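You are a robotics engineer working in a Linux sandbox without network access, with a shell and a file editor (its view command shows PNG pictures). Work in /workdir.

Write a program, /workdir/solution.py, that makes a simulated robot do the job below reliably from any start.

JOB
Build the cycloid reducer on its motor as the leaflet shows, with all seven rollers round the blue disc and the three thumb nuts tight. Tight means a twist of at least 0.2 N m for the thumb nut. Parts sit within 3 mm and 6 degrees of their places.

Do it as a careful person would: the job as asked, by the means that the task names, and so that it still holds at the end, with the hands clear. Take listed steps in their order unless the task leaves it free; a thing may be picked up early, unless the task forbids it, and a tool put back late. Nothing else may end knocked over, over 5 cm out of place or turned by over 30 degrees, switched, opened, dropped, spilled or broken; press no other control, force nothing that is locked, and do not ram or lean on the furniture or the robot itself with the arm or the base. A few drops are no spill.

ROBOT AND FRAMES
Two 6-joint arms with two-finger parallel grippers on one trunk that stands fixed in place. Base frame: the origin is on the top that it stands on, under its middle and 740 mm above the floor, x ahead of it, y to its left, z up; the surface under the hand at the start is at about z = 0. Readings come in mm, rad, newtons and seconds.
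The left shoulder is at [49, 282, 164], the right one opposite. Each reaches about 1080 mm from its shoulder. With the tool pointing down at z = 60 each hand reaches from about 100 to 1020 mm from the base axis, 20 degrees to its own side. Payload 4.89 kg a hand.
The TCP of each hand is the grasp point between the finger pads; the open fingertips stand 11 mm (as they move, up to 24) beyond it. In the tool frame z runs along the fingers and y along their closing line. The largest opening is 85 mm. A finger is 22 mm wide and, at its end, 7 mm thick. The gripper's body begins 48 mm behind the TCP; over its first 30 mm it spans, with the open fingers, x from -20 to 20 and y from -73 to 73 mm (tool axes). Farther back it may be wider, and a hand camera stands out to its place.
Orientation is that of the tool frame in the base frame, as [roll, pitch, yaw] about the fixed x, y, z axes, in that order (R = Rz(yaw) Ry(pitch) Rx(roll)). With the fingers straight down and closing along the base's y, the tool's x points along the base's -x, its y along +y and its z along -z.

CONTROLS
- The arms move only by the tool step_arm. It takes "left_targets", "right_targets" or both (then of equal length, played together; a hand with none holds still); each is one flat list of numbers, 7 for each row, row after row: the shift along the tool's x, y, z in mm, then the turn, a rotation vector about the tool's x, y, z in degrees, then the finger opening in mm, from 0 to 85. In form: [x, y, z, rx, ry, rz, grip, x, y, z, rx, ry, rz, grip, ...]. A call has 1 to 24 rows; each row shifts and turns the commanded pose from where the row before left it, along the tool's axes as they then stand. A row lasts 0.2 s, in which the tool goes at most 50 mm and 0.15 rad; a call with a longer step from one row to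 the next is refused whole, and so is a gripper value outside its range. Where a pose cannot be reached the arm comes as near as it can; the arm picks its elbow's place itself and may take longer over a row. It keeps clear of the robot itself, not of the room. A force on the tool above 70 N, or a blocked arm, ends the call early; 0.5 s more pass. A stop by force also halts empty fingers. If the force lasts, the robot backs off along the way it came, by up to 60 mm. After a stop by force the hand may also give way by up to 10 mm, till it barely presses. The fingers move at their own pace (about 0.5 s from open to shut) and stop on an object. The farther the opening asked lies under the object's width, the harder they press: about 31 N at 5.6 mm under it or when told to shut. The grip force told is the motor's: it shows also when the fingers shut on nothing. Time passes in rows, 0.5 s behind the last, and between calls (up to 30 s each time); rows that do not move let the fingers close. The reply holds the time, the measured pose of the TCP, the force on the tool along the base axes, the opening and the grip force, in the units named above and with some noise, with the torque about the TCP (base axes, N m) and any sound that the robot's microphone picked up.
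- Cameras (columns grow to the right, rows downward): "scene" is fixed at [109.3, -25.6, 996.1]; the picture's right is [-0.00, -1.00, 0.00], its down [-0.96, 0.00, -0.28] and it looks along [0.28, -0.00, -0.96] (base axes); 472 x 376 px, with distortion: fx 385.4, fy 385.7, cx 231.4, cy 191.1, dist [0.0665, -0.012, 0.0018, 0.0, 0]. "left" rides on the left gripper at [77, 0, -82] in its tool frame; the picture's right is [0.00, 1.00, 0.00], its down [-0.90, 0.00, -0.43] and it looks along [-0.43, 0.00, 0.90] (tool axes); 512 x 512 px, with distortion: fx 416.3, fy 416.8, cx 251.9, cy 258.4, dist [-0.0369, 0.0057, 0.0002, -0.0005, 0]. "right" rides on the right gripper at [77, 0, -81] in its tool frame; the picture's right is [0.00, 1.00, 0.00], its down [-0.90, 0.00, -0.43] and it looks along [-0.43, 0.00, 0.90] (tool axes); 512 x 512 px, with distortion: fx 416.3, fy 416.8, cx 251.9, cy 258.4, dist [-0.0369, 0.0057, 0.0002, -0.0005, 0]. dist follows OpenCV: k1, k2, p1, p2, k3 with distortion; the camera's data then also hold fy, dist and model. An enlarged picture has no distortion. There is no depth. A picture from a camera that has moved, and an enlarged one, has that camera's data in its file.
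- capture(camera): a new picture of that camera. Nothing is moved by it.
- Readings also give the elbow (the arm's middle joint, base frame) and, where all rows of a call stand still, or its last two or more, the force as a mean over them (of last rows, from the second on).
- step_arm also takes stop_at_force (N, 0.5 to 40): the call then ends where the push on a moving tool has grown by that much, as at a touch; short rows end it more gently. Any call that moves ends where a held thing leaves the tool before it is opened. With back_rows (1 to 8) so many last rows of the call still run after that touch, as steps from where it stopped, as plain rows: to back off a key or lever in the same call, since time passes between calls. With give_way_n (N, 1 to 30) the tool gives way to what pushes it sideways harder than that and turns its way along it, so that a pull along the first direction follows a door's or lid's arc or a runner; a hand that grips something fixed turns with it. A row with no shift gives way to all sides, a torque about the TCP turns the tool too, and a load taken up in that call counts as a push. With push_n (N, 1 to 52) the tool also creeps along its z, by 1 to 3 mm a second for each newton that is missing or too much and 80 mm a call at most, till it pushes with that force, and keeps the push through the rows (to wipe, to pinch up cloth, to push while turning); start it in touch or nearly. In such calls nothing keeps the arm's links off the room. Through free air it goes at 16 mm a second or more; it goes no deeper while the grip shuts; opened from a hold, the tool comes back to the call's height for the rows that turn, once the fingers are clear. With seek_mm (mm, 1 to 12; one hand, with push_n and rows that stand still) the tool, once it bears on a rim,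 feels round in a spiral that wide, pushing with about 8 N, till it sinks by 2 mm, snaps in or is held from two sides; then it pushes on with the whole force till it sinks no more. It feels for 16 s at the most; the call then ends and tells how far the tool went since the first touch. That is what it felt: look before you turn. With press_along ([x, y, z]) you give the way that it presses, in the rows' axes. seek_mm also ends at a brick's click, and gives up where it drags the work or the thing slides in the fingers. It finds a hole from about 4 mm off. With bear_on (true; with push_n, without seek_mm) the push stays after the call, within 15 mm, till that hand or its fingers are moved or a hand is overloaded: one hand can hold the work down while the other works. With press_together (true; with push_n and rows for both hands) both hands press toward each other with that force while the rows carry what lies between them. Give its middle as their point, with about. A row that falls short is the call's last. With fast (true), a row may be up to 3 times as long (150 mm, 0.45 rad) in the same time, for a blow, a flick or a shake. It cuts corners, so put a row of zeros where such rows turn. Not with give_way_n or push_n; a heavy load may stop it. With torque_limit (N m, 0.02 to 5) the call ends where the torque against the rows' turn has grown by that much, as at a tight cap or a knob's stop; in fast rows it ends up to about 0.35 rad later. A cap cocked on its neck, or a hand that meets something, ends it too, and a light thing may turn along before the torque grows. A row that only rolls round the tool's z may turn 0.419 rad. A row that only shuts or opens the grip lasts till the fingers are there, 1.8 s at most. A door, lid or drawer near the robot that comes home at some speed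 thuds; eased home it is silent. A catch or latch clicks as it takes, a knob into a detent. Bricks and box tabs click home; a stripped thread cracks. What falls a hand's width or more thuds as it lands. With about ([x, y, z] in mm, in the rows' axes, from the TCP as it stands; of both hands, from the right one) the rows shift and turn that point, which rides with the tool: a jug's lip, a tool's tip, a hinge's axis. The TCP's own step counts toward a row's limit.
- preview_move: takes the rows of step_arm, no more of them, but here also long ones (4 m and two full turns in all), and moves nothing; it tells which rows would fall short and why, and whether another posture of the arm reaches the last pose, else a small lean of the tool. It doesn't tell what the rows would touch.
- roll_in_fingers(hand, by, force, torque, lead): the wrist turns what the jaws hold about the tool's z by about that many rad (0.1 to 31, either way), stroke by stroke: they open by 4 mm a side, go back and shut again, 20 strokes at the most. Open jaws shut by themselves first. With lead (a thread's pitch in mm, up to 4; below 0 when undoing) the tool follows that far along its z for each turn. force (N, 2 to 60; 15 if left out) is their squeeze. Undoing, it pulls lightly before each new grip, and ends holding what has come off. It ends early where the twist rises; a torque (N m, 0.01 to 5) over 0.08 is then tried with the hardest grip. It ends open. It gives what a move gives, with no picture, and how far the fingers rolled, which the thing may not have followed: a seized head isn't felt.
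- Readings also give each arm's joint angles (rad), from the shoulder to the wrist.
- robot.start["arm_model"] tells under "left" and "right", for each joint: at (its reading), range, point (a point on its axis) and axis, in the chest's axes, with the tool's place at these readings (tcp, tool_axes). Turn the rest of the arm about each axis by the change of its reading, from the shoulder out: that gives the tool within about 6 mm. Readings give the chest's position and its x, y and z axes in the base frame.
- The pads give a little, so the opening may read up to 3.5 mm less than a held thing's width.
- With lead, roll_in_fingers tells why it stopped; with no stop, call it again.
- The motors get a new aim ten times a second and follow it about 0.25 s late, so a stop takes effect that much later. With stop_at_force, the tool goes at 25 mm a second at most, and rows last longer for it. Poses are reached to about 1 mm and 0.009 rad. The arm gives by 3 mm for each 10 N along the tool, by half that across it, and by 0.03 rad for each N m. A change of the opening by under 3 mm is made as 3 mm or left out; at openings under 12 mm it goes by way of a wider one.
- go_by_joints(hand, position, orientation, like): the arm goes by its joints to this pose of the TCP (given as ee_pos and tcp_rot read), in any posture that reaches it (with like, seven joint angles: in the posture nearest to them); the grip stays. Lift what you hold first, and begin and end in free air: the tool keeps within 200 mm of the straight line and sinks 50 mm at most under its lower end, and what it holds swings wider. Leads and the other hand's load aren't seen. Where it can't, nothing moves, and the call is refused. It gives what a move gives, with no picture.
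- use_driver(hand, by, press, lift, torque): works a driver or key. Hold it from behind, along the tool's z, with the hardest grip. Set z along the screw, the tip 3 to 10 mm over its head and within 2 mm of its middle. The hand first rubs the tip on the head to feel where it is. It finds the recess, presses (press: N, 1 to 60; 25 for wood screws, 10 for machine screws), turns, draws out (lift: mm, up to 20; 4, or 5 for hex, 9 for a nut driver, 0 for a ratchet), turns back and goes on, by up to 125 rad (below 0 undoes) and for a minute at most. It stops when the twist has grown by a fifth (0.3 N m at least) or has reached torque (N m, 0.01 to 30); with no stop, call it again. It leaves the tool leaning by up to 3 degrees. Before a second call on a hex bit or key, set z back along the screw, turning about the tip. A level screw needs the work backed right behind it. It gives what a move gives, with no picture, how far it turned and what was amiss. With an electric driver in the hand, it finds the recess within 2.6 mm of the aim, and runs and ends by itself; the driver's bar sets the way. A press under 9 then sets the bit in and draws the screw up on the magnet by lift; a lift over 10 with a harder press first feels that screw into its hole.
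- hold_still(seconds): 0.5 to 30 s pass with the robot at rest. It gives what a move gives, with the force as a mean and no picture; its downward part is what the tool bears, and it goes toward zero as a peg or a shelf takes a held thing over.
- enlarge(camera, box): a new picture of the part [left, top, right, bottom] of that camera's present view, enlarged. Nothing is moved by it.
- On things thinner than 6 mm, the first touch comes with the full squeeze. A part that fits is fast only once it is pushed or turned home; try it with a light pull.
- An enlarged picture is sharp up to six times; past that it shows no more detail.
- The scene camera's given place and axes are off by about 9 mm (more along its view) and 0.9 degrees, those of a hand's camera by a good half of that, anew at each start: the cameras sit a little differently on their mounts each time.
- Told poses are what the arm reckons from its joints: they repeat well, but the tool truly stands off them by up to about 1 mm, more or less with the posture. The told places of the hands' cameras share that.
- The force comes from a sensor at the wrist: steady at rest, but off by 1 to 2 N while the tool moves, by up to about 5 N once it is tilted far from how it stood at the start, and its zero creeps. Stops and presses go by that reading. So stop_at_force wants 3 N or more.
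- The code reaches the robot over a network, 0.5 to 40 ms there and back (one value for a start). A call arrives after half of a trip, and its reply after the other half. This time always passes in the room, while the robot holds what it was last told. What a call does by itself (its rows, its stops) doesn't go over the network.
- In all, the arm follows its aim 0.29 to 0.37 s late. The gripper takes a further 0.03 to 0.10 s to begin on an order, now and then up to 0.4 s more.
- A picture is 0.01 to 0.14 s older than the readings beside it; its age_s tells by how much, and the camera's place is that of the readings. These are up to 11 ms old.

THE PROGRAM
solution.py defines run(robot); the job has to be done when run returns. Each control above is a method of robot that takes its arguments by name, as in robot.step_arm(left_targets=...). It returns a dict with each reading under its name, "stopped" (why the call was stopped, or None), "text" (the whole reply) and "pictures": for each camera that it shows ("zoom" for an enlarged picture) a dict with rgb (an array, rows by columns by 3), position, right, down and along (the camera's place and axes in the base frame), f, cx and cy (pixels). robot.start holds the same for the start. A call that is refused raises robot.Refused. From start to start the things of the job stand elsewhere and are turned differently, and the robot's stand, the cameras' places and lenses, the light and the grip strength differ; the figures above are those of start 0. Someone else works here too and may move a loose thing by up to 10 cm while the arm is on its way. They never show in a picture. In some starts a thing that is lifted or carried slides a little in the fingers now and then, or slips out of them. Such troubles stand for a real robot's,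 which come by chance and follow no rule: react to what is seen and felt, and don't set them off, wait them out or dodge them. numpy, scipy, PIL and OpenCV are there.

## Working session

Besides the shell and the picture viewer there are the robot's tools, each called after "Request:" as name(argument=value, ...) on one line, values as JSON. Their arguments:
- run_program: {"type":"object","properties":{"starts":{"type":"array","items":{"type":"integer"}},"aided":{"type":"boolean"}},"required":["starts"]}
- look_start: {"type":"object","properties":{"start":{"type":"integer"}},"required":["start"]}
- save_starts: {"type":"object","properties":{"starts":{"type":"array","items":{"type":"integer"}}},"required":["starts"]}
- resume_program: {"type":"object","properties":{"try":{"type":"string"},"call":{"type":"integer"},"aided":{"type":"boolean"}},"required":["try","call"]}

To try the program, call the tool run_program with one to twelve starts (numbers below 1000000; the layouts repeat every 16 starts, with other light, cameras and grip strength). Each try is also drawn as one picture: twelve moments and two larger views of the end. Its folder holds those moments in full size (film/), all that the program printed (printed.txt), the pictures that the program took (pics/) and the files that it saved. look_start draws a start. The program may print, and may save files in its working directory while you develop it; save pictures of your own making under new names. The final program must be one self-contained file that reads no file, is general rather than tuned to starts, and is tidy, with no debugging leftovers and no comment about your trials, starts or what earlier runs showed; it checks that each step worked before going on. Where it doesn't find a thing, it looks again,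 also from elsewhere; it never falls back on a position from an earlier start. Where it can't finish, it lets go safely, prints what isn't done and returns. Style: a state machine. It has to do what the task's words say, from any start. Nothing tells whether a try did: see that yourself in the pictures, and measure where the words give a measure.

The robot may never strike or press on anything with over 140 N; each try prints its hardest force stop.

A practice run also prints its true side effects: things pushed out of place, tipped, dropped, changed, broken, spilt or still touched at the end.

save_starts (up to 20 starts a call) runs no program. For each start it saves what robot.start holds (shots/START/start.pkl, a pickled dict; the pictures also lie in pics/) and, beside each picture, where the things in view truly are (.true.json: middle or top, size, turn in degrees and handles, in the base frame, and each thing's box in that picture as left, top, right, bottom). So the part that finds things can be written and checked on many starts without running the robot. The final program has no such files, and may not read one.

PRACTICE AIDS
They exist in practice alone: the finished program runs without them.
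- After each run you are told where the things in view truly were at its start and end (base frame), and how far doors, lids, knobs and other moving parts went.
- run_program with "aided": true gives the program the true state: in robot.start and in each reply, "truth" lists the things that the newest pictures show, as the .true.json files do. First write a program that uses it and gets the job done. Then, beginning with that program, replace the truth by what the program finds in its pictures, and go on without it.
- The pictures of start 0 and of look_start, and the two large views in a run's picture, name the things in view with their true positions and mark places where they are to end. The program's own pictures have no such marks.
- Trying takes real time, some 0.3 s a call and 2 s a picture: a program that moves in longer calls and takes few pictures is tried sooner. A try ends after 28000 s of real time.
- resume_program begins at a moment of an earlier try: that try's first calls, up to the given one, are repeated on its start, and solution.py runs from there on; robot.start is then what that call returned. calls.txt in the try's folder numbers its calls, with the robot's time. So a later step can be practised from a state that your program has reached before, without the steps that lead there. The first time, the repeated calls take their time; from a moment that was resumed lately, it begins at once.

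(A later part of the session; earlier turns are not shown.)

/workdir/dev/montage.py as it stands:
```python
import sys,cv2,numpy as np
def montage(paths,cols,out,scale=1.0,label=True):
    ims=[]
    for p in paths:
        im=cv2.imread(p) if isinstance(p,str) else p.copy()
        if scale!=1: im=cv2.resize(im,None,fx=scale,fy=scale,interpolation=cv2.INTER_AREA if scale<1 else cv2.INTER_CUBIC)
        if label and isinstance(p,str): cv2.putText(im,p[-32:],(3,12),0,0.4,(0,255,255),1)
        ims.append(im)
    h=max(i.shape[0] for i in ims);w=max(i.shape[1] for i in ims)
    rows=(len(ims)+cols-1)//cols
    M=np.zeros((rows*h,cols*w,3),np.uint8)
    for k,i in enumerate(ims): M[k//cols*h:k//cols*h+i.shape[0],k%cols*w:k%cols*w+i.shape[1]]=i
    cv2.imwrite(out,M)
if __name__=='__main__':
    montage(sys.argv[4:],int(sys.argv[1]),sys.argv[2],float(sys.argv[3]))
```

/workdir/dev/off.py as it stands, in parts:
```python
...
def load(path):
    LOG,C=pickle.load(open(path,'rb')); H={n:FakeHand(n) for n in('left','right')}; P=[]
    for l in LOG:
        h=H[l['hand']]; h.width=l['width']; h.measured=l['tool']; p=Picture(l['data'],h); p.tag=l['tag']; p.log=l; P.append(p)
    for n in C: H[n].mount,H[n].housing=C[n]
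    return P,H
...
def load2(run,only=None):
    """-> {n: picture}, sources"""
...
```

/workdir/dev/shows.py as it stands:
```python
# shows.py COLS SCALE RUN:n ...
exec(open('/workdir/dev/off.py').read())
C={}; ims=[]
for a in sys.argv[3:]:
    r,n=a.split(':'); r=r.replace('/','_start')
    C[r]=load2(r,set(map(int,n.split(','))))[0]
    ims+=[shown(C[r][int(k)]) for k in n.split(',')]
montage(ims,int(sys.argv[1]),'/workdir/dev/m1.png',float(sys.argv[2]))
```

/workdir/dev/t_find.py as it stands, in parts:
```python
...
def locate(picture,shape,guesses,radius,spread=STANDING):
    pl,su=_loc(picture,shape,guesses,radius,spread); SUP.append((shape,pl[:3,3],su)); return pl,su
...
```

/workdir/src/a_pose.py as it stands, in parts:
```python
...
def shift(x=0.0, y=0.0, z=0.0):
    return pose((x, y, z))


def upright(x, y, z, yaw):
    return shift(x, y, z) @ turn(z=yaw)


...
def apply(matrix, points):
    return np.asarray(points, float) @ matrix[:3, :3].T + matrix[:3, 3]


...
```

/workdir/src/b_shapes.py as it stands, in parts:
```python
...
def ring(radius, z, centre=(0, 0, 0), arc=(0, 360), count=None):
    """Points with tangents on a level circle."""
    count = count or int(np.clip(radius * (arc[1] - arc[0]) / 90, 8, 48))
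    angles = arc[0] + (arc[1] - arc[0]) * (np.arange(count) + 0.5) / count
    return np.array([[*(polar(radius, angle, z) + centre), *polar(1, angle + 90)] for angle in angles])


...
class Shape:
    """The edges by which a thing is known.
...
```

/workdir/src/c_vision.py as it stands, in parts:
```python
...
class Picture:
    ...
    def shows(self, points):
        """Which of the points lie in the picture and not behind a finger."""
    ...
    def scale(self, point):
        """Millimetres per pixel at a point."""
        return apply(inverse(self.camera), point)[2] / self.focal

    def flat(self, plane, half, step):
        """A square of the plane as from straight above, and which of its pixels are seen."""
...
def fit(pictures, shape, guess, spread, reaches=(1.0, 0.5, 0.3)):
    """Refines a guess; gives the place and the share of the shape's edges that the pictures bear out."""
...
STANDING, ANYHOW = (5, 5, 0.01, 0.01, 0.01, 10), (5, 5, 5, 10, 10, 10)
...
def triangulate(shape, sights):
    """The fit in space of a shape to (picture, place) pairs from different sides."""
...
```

View /workdir/dev/m1.png

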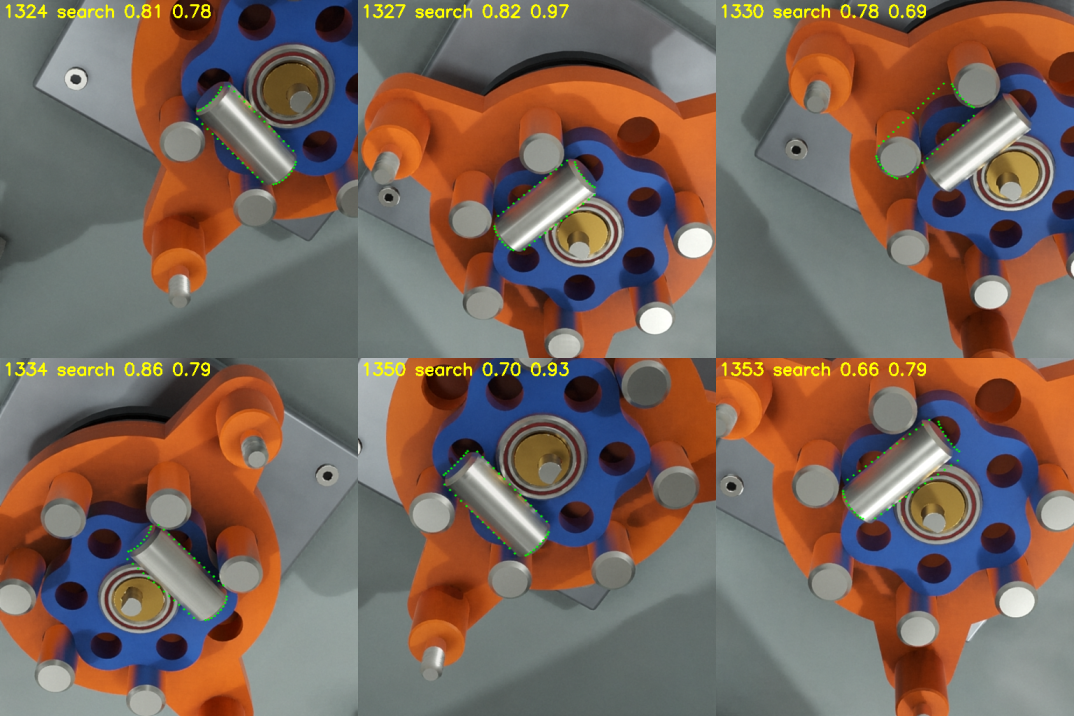

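```bash
cd /workdir && sed -n '615,630p;862,874p;1022,1032p' runs/022_start2014/log.txt | cut -c1-200; grep -n "triangulated" runs/022_start2014/log.txt | awk '{s=$NF; if (s>0.71) print}' | cut -c1-150
```

```text
   pic 597 LYING_ROLLER: moved [ -4.42 -10.68  20.81] tilt [-0.2  -5.37] yaw 88.6 support 0.68
   triangulated [586, 597] at [130.24  85.69 -21.1 ] lean 7.5 yaw 10.6 support 0.49
   triangulated [590, 597] at [134.39  86.42  27.29] lean 3.3 yaw 14.0 support 0.48
   triangulated [593, 597] at [130.28  86.26   3.84] lean 2.6 yaw 102.7 support 0.63
   #599 t781/1445 l   w85.2 F[-0.3  0.8 -0.4] at [287.  58. 125.]  
   #600 t786/1452 l   w85.2 F[ 0.1  1.  -0.1] at [137.  -6. 126.]  
   pic 601 ROLLER: moved [ 1.09  8.59 16.57] tilt [1.36 4.25] yaw -0.1 support 0.57
   pic 601 LYING_ROLLER: moved [13.54 -5.56  6.93] tilt [3.47 0.75] yaw 13.4 support 0.76
   #603 t789/1458 l   w85.2 F[-0.2 -0.1  0.3] at [144.  17. 125.]  
   pic 604 ROLLER: moved [ 3.89 10.41 24.25] tilt [-6.07 -2.35] yaw -0.1 support 0.67
   triangulated [601, 604] at [145.74  15.12   2.04] lean 0.8 yaw -0.0 support 0.46
   pic 604 LYING_ROLLER: moved [15.62 -4.88  9.41] tilt [-1.77 -0.37] yaw 12.5 support 0.77
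   triangulated [601, 604] at [156.63  -4.96   4.79] lean 3.2 yaw 13.2 support 0.76
CHOOSE 9 roller 
  TROUBLE no hand reaches the roller
RECOVER 9 roller 
   #805 t1112/2088 r   w85.2 F[ 0.2 -0.9 -0.3] at [188.  70. 174.]  
   #806 t1116/2092 r   w85.2 F[0.6 0.2 0.2] at [190.  73. 174.]  
   pic 807 ROLLER: moved [ -3.74 -14.86   3.4 ] tilt [-3.11  3.94] yaw 0.1 support 0.83
   triangulated [796, 807] at [188.76  81.85  73.81] lean 3.8 yaw 176.4 support 0.59
   triangulated [799, 807] at [176.77  85.28  48.52] lean 0.7 yaw 176.4 support 0.75
   triangulated [803, 807] at [186.58  76.71  88.12] lean 4.7 yaw 176.4 support 0.36
   pic 807 LYING_ROLLER: moved [-14.5   -5.7   11.24] tilt [-4.96 -0.  ] yaw 0.0 support 0.85
   triangulated [796, 807] at [195.31  72.07  65.56] lean 1.9 yaw 176.8 support 0.82
   triangulated [799, 807] at [193.67  72.18  61.07] lean 2.9 yaw 178.7 support 0.53
   triangulated [803, 807] at [189.11  68.23  72.2 ] lean 6.7 yaw -9.8 support 0.39
CHOOSE 9 roller 
  TROUBLE no hand reaches the roller
RECOVER 9 roller 
   #956 t1354/2563 r   w85.2 F[ 0.   0.  -0.1] at [191.  76. 174.]  
   #957 t1355/2565 r   w85.2 F[-0.5 -0.1  0.4] at [191.  77. 174.]  
   pic 958 ROLLER: moved [ -4.2  -11.2    5.67] tilt [-0.66  3.08] yaw 0.0 support 0.80
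   triangulated [951, 958] at [188.4   77.05  87.81] lean 1.4 yaw -178.5 support 0.37
   triangulated [954, 958] at [188.75  84.4   73.96] lean 4.6 yaw -178.1 support 0.56
   pic 958 LYING_ROLLER: moved [-8.96  0.06  3.91] tilt [-2.81  0.24] yaw 175.7 support 0.75
   triangulated [951, 958] at [188.95  67.02  71.34] lean 2.4 yaw -11.2 support 0.37
   triangulated [954, 958] at [193.79  72.08  68.2 ] lean 0.2 yaw -3.2 support 0.97
CHOOSE 9 roller 
  TROUBLE no hand reaches the roller
RECOVER 9 roller 
84:   triangulated [131, 135] at [256.5  -53.81   0.32] lean 0.4 yaw 33.9 support 0.99
170:   triangulated [210, 213] at [168.37 -56.66   0.58] lean 0.2 yaw 0.0 support 0.96
224:   triangulated [260, 263] at [231.28 -20.02   6.24] lean 12.2 yaw 58.7 support 1.00
391:   triangulated [409, 412] at [382.94  48.92  -1.41] lean 0.8 yaw 61.2 support 0.92
470:   triangulated [483, 486] at [409.58  25.56   0.43] lean 0.1 yaw 0.0 support 0.87
501:   triangulated [511, 514] at [409.2   24.38   0.36] lean 0.3 yaw 0.0 support 0.85
627:   triangulated [601, 604] at [156.63  -4.96   4.79] lean 3.2 yaw 13.2 support 0.76
720:   triangulated [716, 719] at [164.98  34.91  49.45] lean 0.2 yaw 0.0 support 0.76
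772:   triangulated [748, 751] at [176.82  84.86  48.57] lean 0.3 yaw 0.0 support 0.84
866:   triangulated [799, 807] at [176.77  85.28  48.52] lean 0.7 yaw 176.4 support 0.75
869:   triangulated [796, 807] at [195.31  72.07  65.56] lean 1.9 yaw 176.8 support 0.82
959:   triangulated [907, 917] at [176.78  84.99  48.61] lean 0.2 yaw 0.0 support 0.87
976:   triangulated [920, 927] at [204.78  84.92  47.91] lean 0.2 yaw 103.0 support 0.93
986:   triangulated [930, 934] at [157.24  62.92  47.98] lean 2.4 yaw -0.0 support 0.82
1029:   triangulated [954, 958] at [193.79  72.08  68.2 ] lean 0.2 yaw -3.2 support 0.97
1133:   triangulated [1078, 1082] at [204.86  84.79  48.3 ] lean 0.1 yaw -77.4 support 0.92
1144:   triangulated [1085, 1089] at [159.14  62.93  48.5 ] lean 0.4 yaw -0.0 support 0.90
1152:   triangulated [1092, 1095] at [165.02  31.51  48.85] lean 7.0 yaw -0.0 support 0.76
1167:   triangulated [1098, 1105] at [205.25  85.14  48.56] lean 0.1 yaw 0.0 support 0.77
1178:   triangulated [1108, 1111] at [193.72  71.99  67.87] lean 0.4 yaw 176.8 support 0.95
1200:   triangulated [1121, 1125] at [164.29  34.82  48.15] lean 1.5 yaw -166.2 support 0.78
1341:   triangulated [1217, 1220] at [216.43  35.03  48.5 ] lean 0.1 yaw 0.0 support 0.86
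1360:   triangulated [1223, 1230] at [192.65  71.4   69.59] lean 5.4 yaw 178.7 support 0.74
1429:   triangulated [1264, 1272] at [158.61  63.14  48.26] lean 0.4 yaw -0.0 support 0.88
1502:   triangulated [1324, 1327] at [194.24  71.91  68.79] lean 1.0 yaw -3.3 support 0.87
1509:   triangulated [1330, 1334] at [177.15  84.58  47.74] lean 0.5 yaw 0.0 support 0.92
1538:   triangulated [1350, 1353] at [193.78  71.79  68.16] lean 4.9 yaw 178.2 support 0.78
```

```bash
cd /workdir && for d in runs/020_* runs/022_start26 runs/022_start22 runs/022_start4; do echo "== $d"; grep -B1 "TROUBLE" $d/log.txt | grep -v "^--" | cut -c1-170; done | head -120
```

```text
== runs/020_start16
   pic 146 CAM_BEARING: moved [ 1.89 -2.42 -0.  ] tilt [0.   0.01] yaw -0.0 support 0.34
  TROUBLE the fingers do not hold the cam bearing well
== runs/020_start17
== runs/020_start18
== runs/020_start22
== runs/020_start24
== runs/020_start26
   pic 97 CAM: moved [ 0. -0.  0.] tilt [0. 0.] yaw 0.0 support 0.00
  TROUBLE the eccentric cam is not where it was
   pic 353 ROLLER: moved [-1.5   1.77 -0.  ] tilt [-0.22 -0.97] yaw -0.0 support 1.00
  TROUBLE the roller has slid in the fingers
   pic 440 OUTPUT_BEARING: moved [ 0.06 -0.05  0.  ] tilt [-0.1  -0.19] yaw -0.0 support 0.60
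  TROUBLE the fingers do not hold the output bearing well
   #559 t957/2212 r   w17.2 F[ 0.  -1.   0.7] at [ 230. -229.   76.]  stopped in row 9 (right hand): the held thing left the tool
  TROUBLE stopped in row 9 (right hand): the held thing left the tool; the commanded pose is now the measured one
   #635 t1446/3281 l   w38.4 F[ 0.  -0.2 -0.9] at [245. -76. 114.]  
  TROUBLE the nut does not get tight
== runs/020_start27
   pic 126 CAM_BEARING: moved [ 1.31 -0.38 -0.  ] tilt [ 1.54 -0.55] yaw 0.0 support 0.76
  TROUBLE the cam bearing has slid in the fingers
   #322 t397/666 l   w3.6 F[0.9 0.  0.4] at [368.  91. 158.]  stopped in row 12 (left hand): the held thing left the tool
  TROUBLE stopped in row 12 (left hand): the held thing left the tool; the commanded pose is now the measured one
   pic 480 NUT: moved [0. 0. 0.] tilt [0. 0.] yaw 0.0 support 0.00
  TROUBLE the thumb nut is not where it was
== runs/020_start28
== runs/020_start29
== runs/020_start30
   #259 t322/560 l   w3.9 F[ 0.6 -0.1 -0.1] at [406.  87.  95.]  stopped in row 5 (left hand): the held thing left the tool
  TROUBLE stopped in row 5 (left hand): the held thing left the tool; the commanded pose is now the measured one
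   #321 t405/667 l   w3.1 F[ 1.4 -1.3  0.3] at [415. 101.  85.]  stopped in row 18 (left hand): the held thing left the tool
  TROUBLE stopped in row 18 (left hand): the held thing left the tool; the commanded pose is now the measured one
   pic 367 ROLLER: moved [ 0.17  0.92 -0.  ] tilt [-0.  -0.3] yaw -0.0 support 0.99
  TROUBLE the roller has slid in the fingers
   #387 t484/791 l   w3.9 F[ 0.8 -1.   0.9] at [226.  -9. 157.]  heard: thud | stopped in row 8 (left hand): the held thing left the tool
  TROUBLE stopped in row 8 (left hand): the held thing left the tool; the commanded pose is now the measured one
   #544 t686/1087 l   w28.8 F[ 0.2 -0.1  1.1] at [202. -78. 103.]  stopped in row 8 (left hand): the held thing left the tool
  TROUBLE stopped in row 8 (left hand): the held thing left the tool; the commanded pose is now the measured one
   #620 t906/1949 l   w17.9 F[ 0.5 -0.2  0.8] at [286.  44. 141.]  heard: thud | stopped in row 7 (left hand): the held thing left the tool
  TROUBLE stopped in row 7 (left hand): the held thing left the tool; the commanded pose is now the measured one
== runs/020_start31
   pic 214 ROLLER: moved [-0.84 -0.8  -0.  ] tilt [-0.09 -0.11] yaw -0.0 support 0.95
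  TROUBLE the roller has slid in the fingers
   pic 298 ROLLER: moved [-0.28 -1.09 -0.  ] tilt [ 0.47 -0.21] yaw 0.0 support 0.97
  TROUBLE the roller has slid in the fingers
== runs/020_start4
   #129 t172/360 r   w16.0 F[-0.2  0.1 -0.8] at [ 293. -128.  132.]  stopped in row 5 (right hand): the held thing left the tool
  TROUBLE stopped in row 5 (right hand): the held thing left the tool; the commanded pose is now the measured one
   #156 t197/393 r   w16.3 F[-0.2  0.4  0.2] at [290. -45. 139.]  heard: thud | stopped in row 9 (right hand): the held thing left the tool
  TROUBLE stopped in row 9 (right hand): the held thing left the tool; the commanded pose is now the measured one
   #313 t365/627 r   w4.6 F[-0.3  0.2 -0.3] at [401.  83.  96.]  stopped in row 4 (right hand): the held thing left the tool
  TROUBLE stopped in row 4 (right hand): the held thing left the tool; the commanded pose is now the measured one
   #468 t550/925 l   w37.6 F[-0.3 -0.6 -0.2] at [370. 182.  81.]  stopped in row 7 (left hand): the held thing left the tool
  TROUBLE stopped in row 7 (left hand): the held thing left the tool; the commanded pose is now the measured one
   #609 t1025/2324 l   w17.9 F[-0.6 -0.8 -0.2] at [ 228. -134.  120.]  stopped in row 9 (left hand): the held thing left the tool
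  TROUBLE stopped in row 9 (left hand): the held thing left the tool; the commanded pose is now the measured one
== runs/022_start26
   pic 149 DISC: moved [ 0. -0.  0.] tilt [-0.  0.] yaw 0.0 support 0.00
  TROUBLE the fingers do not hold the blue disc well
CARRY 8 roller 
  TROUBLE the hand does not reach the seat
   pic 323 ROLLER: moved [-1.15 -0.16 -0.  ] tilt [ 0.37 -0.28] yaw 0.0 support 1.00
  TROUBLE the roller has slid in the fingers
== runs/022_start22
   pic 347 FLANGE: moved [-0.27  0.96 -0.  ] tilt [ 0.15 -0.51] yaw 1.8 support 0.95
  TROUBLE the output flange has slid in the fingers
   pic 368 FLANGE: moved [ 2.03 -0.18 -0.  ] tilt [-0.06  0.18] yaw 3.5 support 0.40
  TROUBLE the output flange has slid in the fingers
   pic 402 COVER: moved [ 5.07  4.32 -0.  ] tilt [-0. -0.] yaw 62.3 support 0.33
  TROUBLE the cover is not where it was
   #471 t590/1225 l   w18.0 F[-0.1  1.7 -1.3] at [ 428. -160.  129.]  stopped in row 5 (left hand): the held thing left the tool
  TROUBLE stopped in row 5 (left hand): the held thing left the tool; the commanded pose is now the measured one
== runs/022_start4
   pic 123 CAM_BEARING: moved [0. 0. 0.] tilt [0. 0.] yaw 0.0 support 0.00
  TROUBLE the cam bearing is not where it was
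   #236 t287/658 r   w4.6 F[-0.5  0.2 -1. ] at [177.  74. 140.]  stopped in row 5 (right hand): the held thing left the tool
  TROUBLE stopped in row 5 (right hand): the held thing left the tool; the commanded pose is now the measured one
   #392 t481/946 l   w4.9 F[-0.3 -0.3  0. ] at [193.  11. 157.]  heard: thud | stopped in row 13 (left hand): the held thing left the tool
  TROUBLE stopped in row 13 (left hand): the held thing left the tool; the commanded pose is now the measured one
   #521 t644/1244 l   w37.6 F[-0.2 -0.7  0. ] at [388. 220.  81.]  stopped in row 5 (left hand): the held thing left the tool
  TROUBLE stopped in row 5 (left hand): the held thing left the tool; the commanded pose is now the measured one
   #574 t717/1363 r   w28.9 F[0.5 0.7 0.4] at [ 308. -173.   80.]  stopped in row 7 (right hand): the held thing left the tool
  TROUBLE stopped in row 7 (right hand): the held thing left the tool; the commanded pose is now the measured one
   #601 t752/1443 r   w29.3 F[ 0.3  0.4 -0.1] at [ 311. -187.   77.]  stopped in row 5 (right hand): the held thing left the tool
  TROUBLE stopped in row 5 (right hand): the held thing left the tool; the commanded pose is now the measured one
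```

```bash
cd /workdir && cat dev/where.py; cat dev/t_find.py; python3 - <<'E'
import json,numpy as np
L=json.load(open('dev/layouts.json'))
k=list(L)[0]; print(type(L), k, L[k] if isinstance(L,dict) else L[0])
E
grep -n "found" runs/022_start2010/log.txt | head -2 | cut -c1-700
```

```text
import sys,pickle
f=open('/workdir/runs/%s/pics.pkl'%sys.argv[1],'rb'); last=None
while True:
    try: e=pickle.load(f)
    except Exception: break
    if e[0]=='pic' and e[1]['n']<int(sys.argv[3]):
        for t in e[1]['truth'] or []:
            if t['name']==sys.argv[2] and [round(v/3) for v in t['centre']]!=last: last=[round(v/3) for v in t['centre']]; print(e[1]['n'],t['centre'],t.get('tilt'))
exec(open('/workdir/dev/off.py').read())
cv2.setNumThreads(1)
NAME={'eccentric cam':CAM,'cam bearing':CAM_BEARING,'lobed disc':DISC,'steel roller':ROLLER,'output flange':FLANGE,'reducer cover':COVER,'output bearing':OUTPUT_BEARING,'thumb nut':NUT,'roller holder':HOLDER}
def job(H,L):
    j=Job.__new__(Job); j.hand=H['left']; j.leaflet=L; j.loose=[]; j.part=None; j.steps=leaflet_steps(0); j.phantoms=[]; return j
_loc=locate; SUP=[]
def locate(picture,shape,guesses,radius,spread=STANDING):
    pl,su=_loc(picture,shape,guesses,radius,spread); SUP.append((shape,pl[:3,3],su)); return pl,su
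if __name__=='__main__':
  for a in sys.argv[1:]:
    P,H=load2(a,set(range(100))); P=[p for p in P.values() if p.tag=='survey']; S=int(a.split('start')[1])%16
    W=[p for p in P if p.scale(p.point_at(p.size/2,0))>0.5 and p.source.name!='scene']
    W=[p for n in ('left','right') for p in [q for q in W if q.source.name==n][:15]]+[p for p in P if p.source.name=='scene'][1:]
    T=LAY[str(S)]; t=time.time(); SUP.clear()
    j=job(H,find_leaflet(W[:30:5])); j.take_stock(W); parts=j.loose
    out=[]; ds=[]
    for o in T:
        if o['name'] in NAME:
            d=min([apart(o['centre'],p.spot) for p in parts if p.kind is NAME[o['name']]]+[999])
            if d>(22 if 'cover' in o['name'] else 4): out.append(('MISS',o['name'],o['centre']))
    sup=lambda p:max(su for sh,s,su in SUP if sh is p.kind.shape and apart(s,p.spot)<9)
    ok=lambda p:min([apart(o["centre"],p.spot) for o in T if NAME.get(o["name"]) is p.kind] or [0])<22
    print(a,len(W),len(parts),'%.0fs'%(time.time()-t),out,'FALSE',[(p.kind.name,p.spot[:2].round().tolist(),round(sup(p),2)) for p in parts if not ok(p)],'low',[(p.kind.name,round(sup(p),2)) for p in parts if ok(p) and sup(p)<.78],flush=True)
<class 'dict'> 0 [{'name': 'reducer housing', 'centre': [301.0, -78.0, 46.0], 'size': [126.0, 131.0, 92.0], 'yaw': 9.0, 'tilt': 0, 'foot_top_z': [0.0, 93.0]}, {'name': 'eccentric cam', 'centre': [92.0, -222.0, 6.0], 'size': [15.0, 15.0, 12.0], 'yaw': -167.0, 'tilt': 0, 'foot_top_z': [0.0, 12.0]}, {'name': 'cam bearing', 'centre': [555.0, -180.0, 6.0], 'size': [24.0, 24.0, 12.0], 'yaw': 137.0, 'tilt': 0, 'foot_top_z': [0.0, 12.0]}, {'name': 'lobed disc', 'centre': [403.0, -321.0, 5.0], 'size': [53.0, 58.0, 10.0], 'yaw': 45.0, 'tilt': 0, 'foot_top_z': [0.0, 10.0]}, {'name': 'steel roller', 'centre': [143.0, 79.0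, 15.0], 'size': [12.0, 12.0, 30.0], 'yaw': 6.0, 'tilt': 0, 'foot_top_z': [0.0, 30.0]}, {'name': 'steel roller', 'centre': [438.0, 120.0, 15.0], 'size': [12.0, 12.0, 30.0], 'yaw': 156.0, 'tilt': 0, 'foot_top_z': [0.0, 30.0]}, {'name': 'steel roller', 'centre': [220.0, 309.0, 15.0], 'size': [12.0, 12.0, 30.0], 'yaw': 96.0, 'tilt': 0, 'foot_top_z': [0.0, 30.0]}, {'name': 'steel roller', 'centre': [262.0, 292.0, 15.0], 'size': [12.0, 12.0, 30.0], 'yaw': 43.0, 'tilt': 0, 'foot_top_z': [0.0, 30.0]}, {'name': 'steel roller', 'centre': [400.0, 89.0, 15.0], 'size': [12.0, 12.0, 30.0], 'yaw': 2.0, 'tilt': 0, 'foot_top_z': [0.0, 30.0]}, {'name': 'steel roller', 'centre': [434.0, 86.0, 15.0], 'size': [12.0, 12.0, 30.0], 'yaw': 95.0, 'tilt': 0, 'foot_top_z': [0.0, 30.0]}, {'name': 'steel roller', 'centre': [385.0, 49.0, 15.0], 'size': [12.0, 12.0, 30.0], 'yaw': -180.0, 'tilt': 0, 'foot_top_z': [0.0, 30.0]}, {'name': 'output flange', 'centre': [116.0, -118.0, 20.0], 'size': [50.0, 50.0, 40.0], 'yaw': -6.0, 'tilt': 0, 'foot_top_z': [0.0, 40.0]}, {'name': 'reducer cover', 'centre': [392.0, 250.0, 8.0], 'size': [126.0, 113.0, 16.0], 'yaw': 92.0, 'tilt': 0, 'foot_top_z': [0.0, 16.0]}, {'name': 'output bearing', 'centre': [297.0, -319.0, 6.0], 'size': [37.0, 37.0, 12.0], 'yaw': 86.0, 'tilt': 0, 'foot_top_z': [0.0, 12.0]}, {'name': 'thumb nut', 'centre': [186.0, -129.0, 7.0], 'size': [26.0, 26.0, 14.0], 'yaw': -178.0, 'tilt': 0, 'foot_top_z': [0.0, 14.0]}, {'name': 'thumb nut', 'centre': [351.0, -188.0, 7.0], 'size': [26.0, 26.0, 14.0], 'yaw': -45.0, 'tilt': 0, 'foot_top_z': [0.0, 14.0]}]
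34:   found [('roller holder', 233, 200, 0), ('cover', 409, 145, 0), ('blue disc', 161, -207, 0), ('output flange', 406, -211, 0), ('output bearing', 283, -140, 0), ('thumb nut', 349, -125, 0), ('thumb nut', 415, -16, 0), ('thumb nut', 307, -235, 0), ('cam bearing', 463, -115, 0), ('eccentric cam', 108, -381, 0), ('roller', 171, 187, 0), ('roller', 385, 34, 0), ('roller', 170, -117, 0), ('roller', 283, 317, 0), ('roller', 385, 291, 0), ('roller', 431, 41, 0), ('roller', 90, 261, 0)]
51:   found [('roller holder', 233, 200, 0), ('cover', 408, 145, 0), ('blue disc', 161, -207, 0), ('output flange', 406, -212, 0), ('output bearing', 283, -140, 0), ('thumb nut', 350, -124, 0), ('thumb nut', 415, -16, 0), ('thumb nut', 104, -295, 0), ('cam bearing', 463, -116, 0), ('roller', 171, 187, 0), ('roller', 385, 33, 0), ('roller', 170, -117, 0), ('roller', 283, 316, 0), ('roller', 385, 291, 0), ('roller', 432, 40, 0), ('roller', 91, 260, 0)]
```

```bash
cd /workdir && grep -n "DROPPED\|^SEARCH" runs/022_start2013/log.txt | tail -5; sed -n '/DROPPED output flange/,$p' runs/022_start2013/log.txt | grep "pic " | head -20 | cut -c1-120
```

```text
133:SEARCH 1 cam bearing 
206:DROPPED blue disc at 18
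212:SEARCH 2 blue disc 
467:DROPPED output flange at 18
472:SEARCH 10 output flange 
   pic 493 FLANGE: moved [ 3.95 -1.47 15.73] tilt [10.95 -2.62] yaw 9.3 support 0.51
   pic 493 LYING_FLANGE: moved [-13.42  -0.02  10.46] tilt [1.05 2.45] yaw -112.6 support 0.57
   pic 496 FLANGE: moved [ -2.75 -10.47   3.32] tilt [ 1.59 -4.75] yaw 9.5 support 0.54
   pic 496 LYING_FLANGE: moved [-2.14 13.13  1.19] tilt [ 0.15 -0.02] yaw -7.7 support 0.68
   pic 500 FLANGE: moved [3.12 5.98 7.53] tilt [ 0.53 -3.43] yaw 0.7 support 0.54
   pic 500 LYING_FLANGE: moved [ 6.27 12.46  8.9 ] tilt [-0.45 -0.02] yaw 2.7 support 0.55
   pic 504 FLANGE: moved [ 3.03  3.99 10.88] tilt [3.25 2.14] yaw 28.4 support 0.52
   pic 504 LYING_FLANGE: moved [-0.87 -2.52  4.97] tilt [0.15 0.84] yaw -100.0 support 0.62
   pic 508 FLANGE: moved [-0.  0.  0.] tilt [0. 0.] yaw 0.0 support 0.00
   pic 508 LYING_FLANGE: moved [-12.6  -10.74  15.14] tilt [ 0.29 -0.48] yaw -58.6 support 0.59
   pic 512 FLANGE: moved [ -5.61 -13.84   0.7 ] tilt [1.56 0.42] yaw -2.0 support 0.32
   pic 512 LYING_FLANGE: moved [-15.49  -7.88   4.  ] tilt [-2.34 -0.67] yaw 15.9 support 0.49
   pic 515 FLANGE: moved [-11.88  -1.57  -0.95] tilt [ 1.22 -2.69] yaw -0.9 support 0.30
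   pic 515 LYING_FLANGE: moved [-5.57  7.97  5.14] tilt [-0.58 -0.35] yaw 31.2 support 0.51
   pic 518 FLANGE: moved [-12.49 -12.04  10.3 ] tilt [-2.65  1.91] yaw 24.6 support 0.34
   pic 518 LYING_FLANGE: moved [-11.72 -13.18  13.57] tilt [ 0.33 -0.44] yaw -53.4 support 0.47
   pic 521 FLANGE: moved [ 7.77 -6.45 -1.84] tilt [-1.29  1.51] yaw 24.6 support 0.54
   pic 521 LYING_FLANGE: moved [12.87  2.15  0.01] tilt [ 1.55 -0.97] yaw 147.8 support 0.58
   pic 524 FLANGE: moved [-2.69  7.1  18.84] tilt [2.97 1.65] yaw 38.4 support 0.48
   pic 524 LYING_FLANGE: moved [-11.38   6.66   0.78] tilt [0.5  1.48] yaw 71.1 support 0.56
```

```bash
cd /workdir && python3 dev/shows.py 3 0.7 022/2013:486,493,496,500,504,521; python3 - <<'E'
import json,numpy as np
L=json.load(open('/workdir/dev/layouts.json'))
d=sorted((round(min(np.hypot(t['centre'][0]-60,t['centre'][1]-s*420) for s in(1,-1))),round(np.hypot(*t['centre'][:2])),t['name']) for v in L.values() for t in v)
print(d[:6]); print(sorted(d,key=lambda e:e[1])[:8])
E
```

```text
[(115, 319, 'thumb nut'), (116, 315, 'thumb nut'), (131, 313, 'thumb nut'), (138, 305, 'cam bearing'), (162, 276, 'steel roller'), (164, 489, 'yellow fuse')]
[(347, 98, 'output bearing'), (323, 102, 'steel roller'), (322, 106, 'steel roller'), (393, 109, 'thumb nut'), (386, 111, 'cam bearing'), (411, 113, 'steel roller'), (310, 115, 'steel roller'), (365, 115, 'steel roller')]
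```

View /workdir/dev/m1.png

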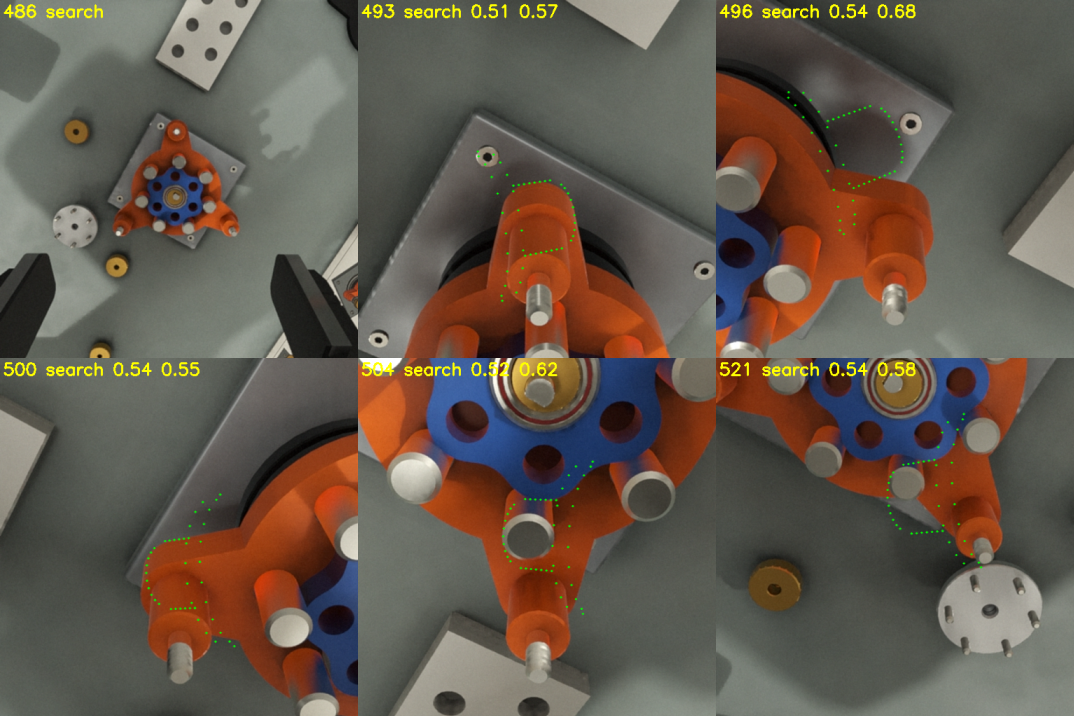

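```bash
cd /workdir && cat > /tmp/m.py <<'E'
exec(open('/workdir/dev/off.py').read())
P,H=load2('022_start2013',set(range(480,780)))
g=upright(213,-17,0,0); sh=Shape(30,[ring(24.7,30)])
S=[]
for n,p in P.items():
    if p.source.name!='scene' and p.shows(apply(g,ring(28,30)[:,:3])).all() and p.scale(np.array([213,-17,30]))<0.35:
        pl,su=locate(p,sh,[g],10); print(n,p.source.name,round(p.scale(np.array([213,-17,30])),2),pl[:3,3],round(su,2)); S.append((p,pl))
pl,su=triangulate(sh,S[:4]); print(pl,su)
ims=[]
for p,q in S[:4]:
    q,_=fit([p],sh,pl,STANDING)
    im,_=p.flat(q@shift(z=30),300,0.1); ims.append(np.clip(im,0,255).astype(np.uint8)[...,::-1].copy())
    gray=im.mean(2); pol=cv2.warpPolar(gray,(300,90),(300,300),300,cv2.INTER_LINEAR).mean(0); d=np.abs(np.gradient(pol))
    print([(i/10,round(float(d[i]),1)) for i in range(2,298) if d[i]>=d[i-1] and d[i]>=d[i+1] and d[i]>1.2])
montage(ims,2,'/workdir/dev/m1.png',0.6)
E
python3 /tmp/m.py
```

```text
508 left 0.22 [212.44 -16.53   0.  ] 0.96
512 left 0.24 [212.3  -17.14   0.  ] 0.92
515 left 0.22 [212.14 -16.76   0.  ] 0.93
518 left 0.23 [212.27 -17.14   0.  ] 0.98
521 left 0.33 [212.82 -16.66  -0.  ] 0.94
603 left 0.34 [212.84 -16.71   0.  ] 0.92
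665 left 0.24 [212.42 -17.1    0.  ] 0.92
668 left 0.22 [212.11 -16.4    0.  ] 0.93
671 left 0.22 [212.39 -16.49   0.  ] 0.94
675 left 0.23 [212.3  -17.14   0.  ] 0.9
688 left 0.34 [213.12 -16.66   0.  ] 0.89
751 left 0.24 [212.86 -16.77   0.  ] 0.91
754 left 0.23 [212.53 -16.71   0.  ] 0.95
758 left 0.23 [212.61 -17.43   0.  ] 0.97
761 left 0.22 [212.2  -16.88   0.  ] 0.95
774 left 0.34 [212.7  -16.91   0.  ] 0.95
[[  1.     0.     0.   212.26]
 [  0.     1.    -0.03 -16.39]
 [ -0.     0.03   1.     0.19]
 [  0.     0.     0.     1.  ]] 0.8917396664619446
[(1.5, 2.4), (3.7, 5.0), (24.8, 7.1)]
[(0.6, 1.6), (3.1, 4.7), (3.9, 4.2), (24.7, 8.0)]
[(1.2, 1.5), (3.0, 3.8), (4.1, 12.8), (18.3, 1.3), (24.7, 6.8)]
[(2.3, 1.8), (3.1, 1.6), (4.0, 4.2), (24.8, 9.7)]
```

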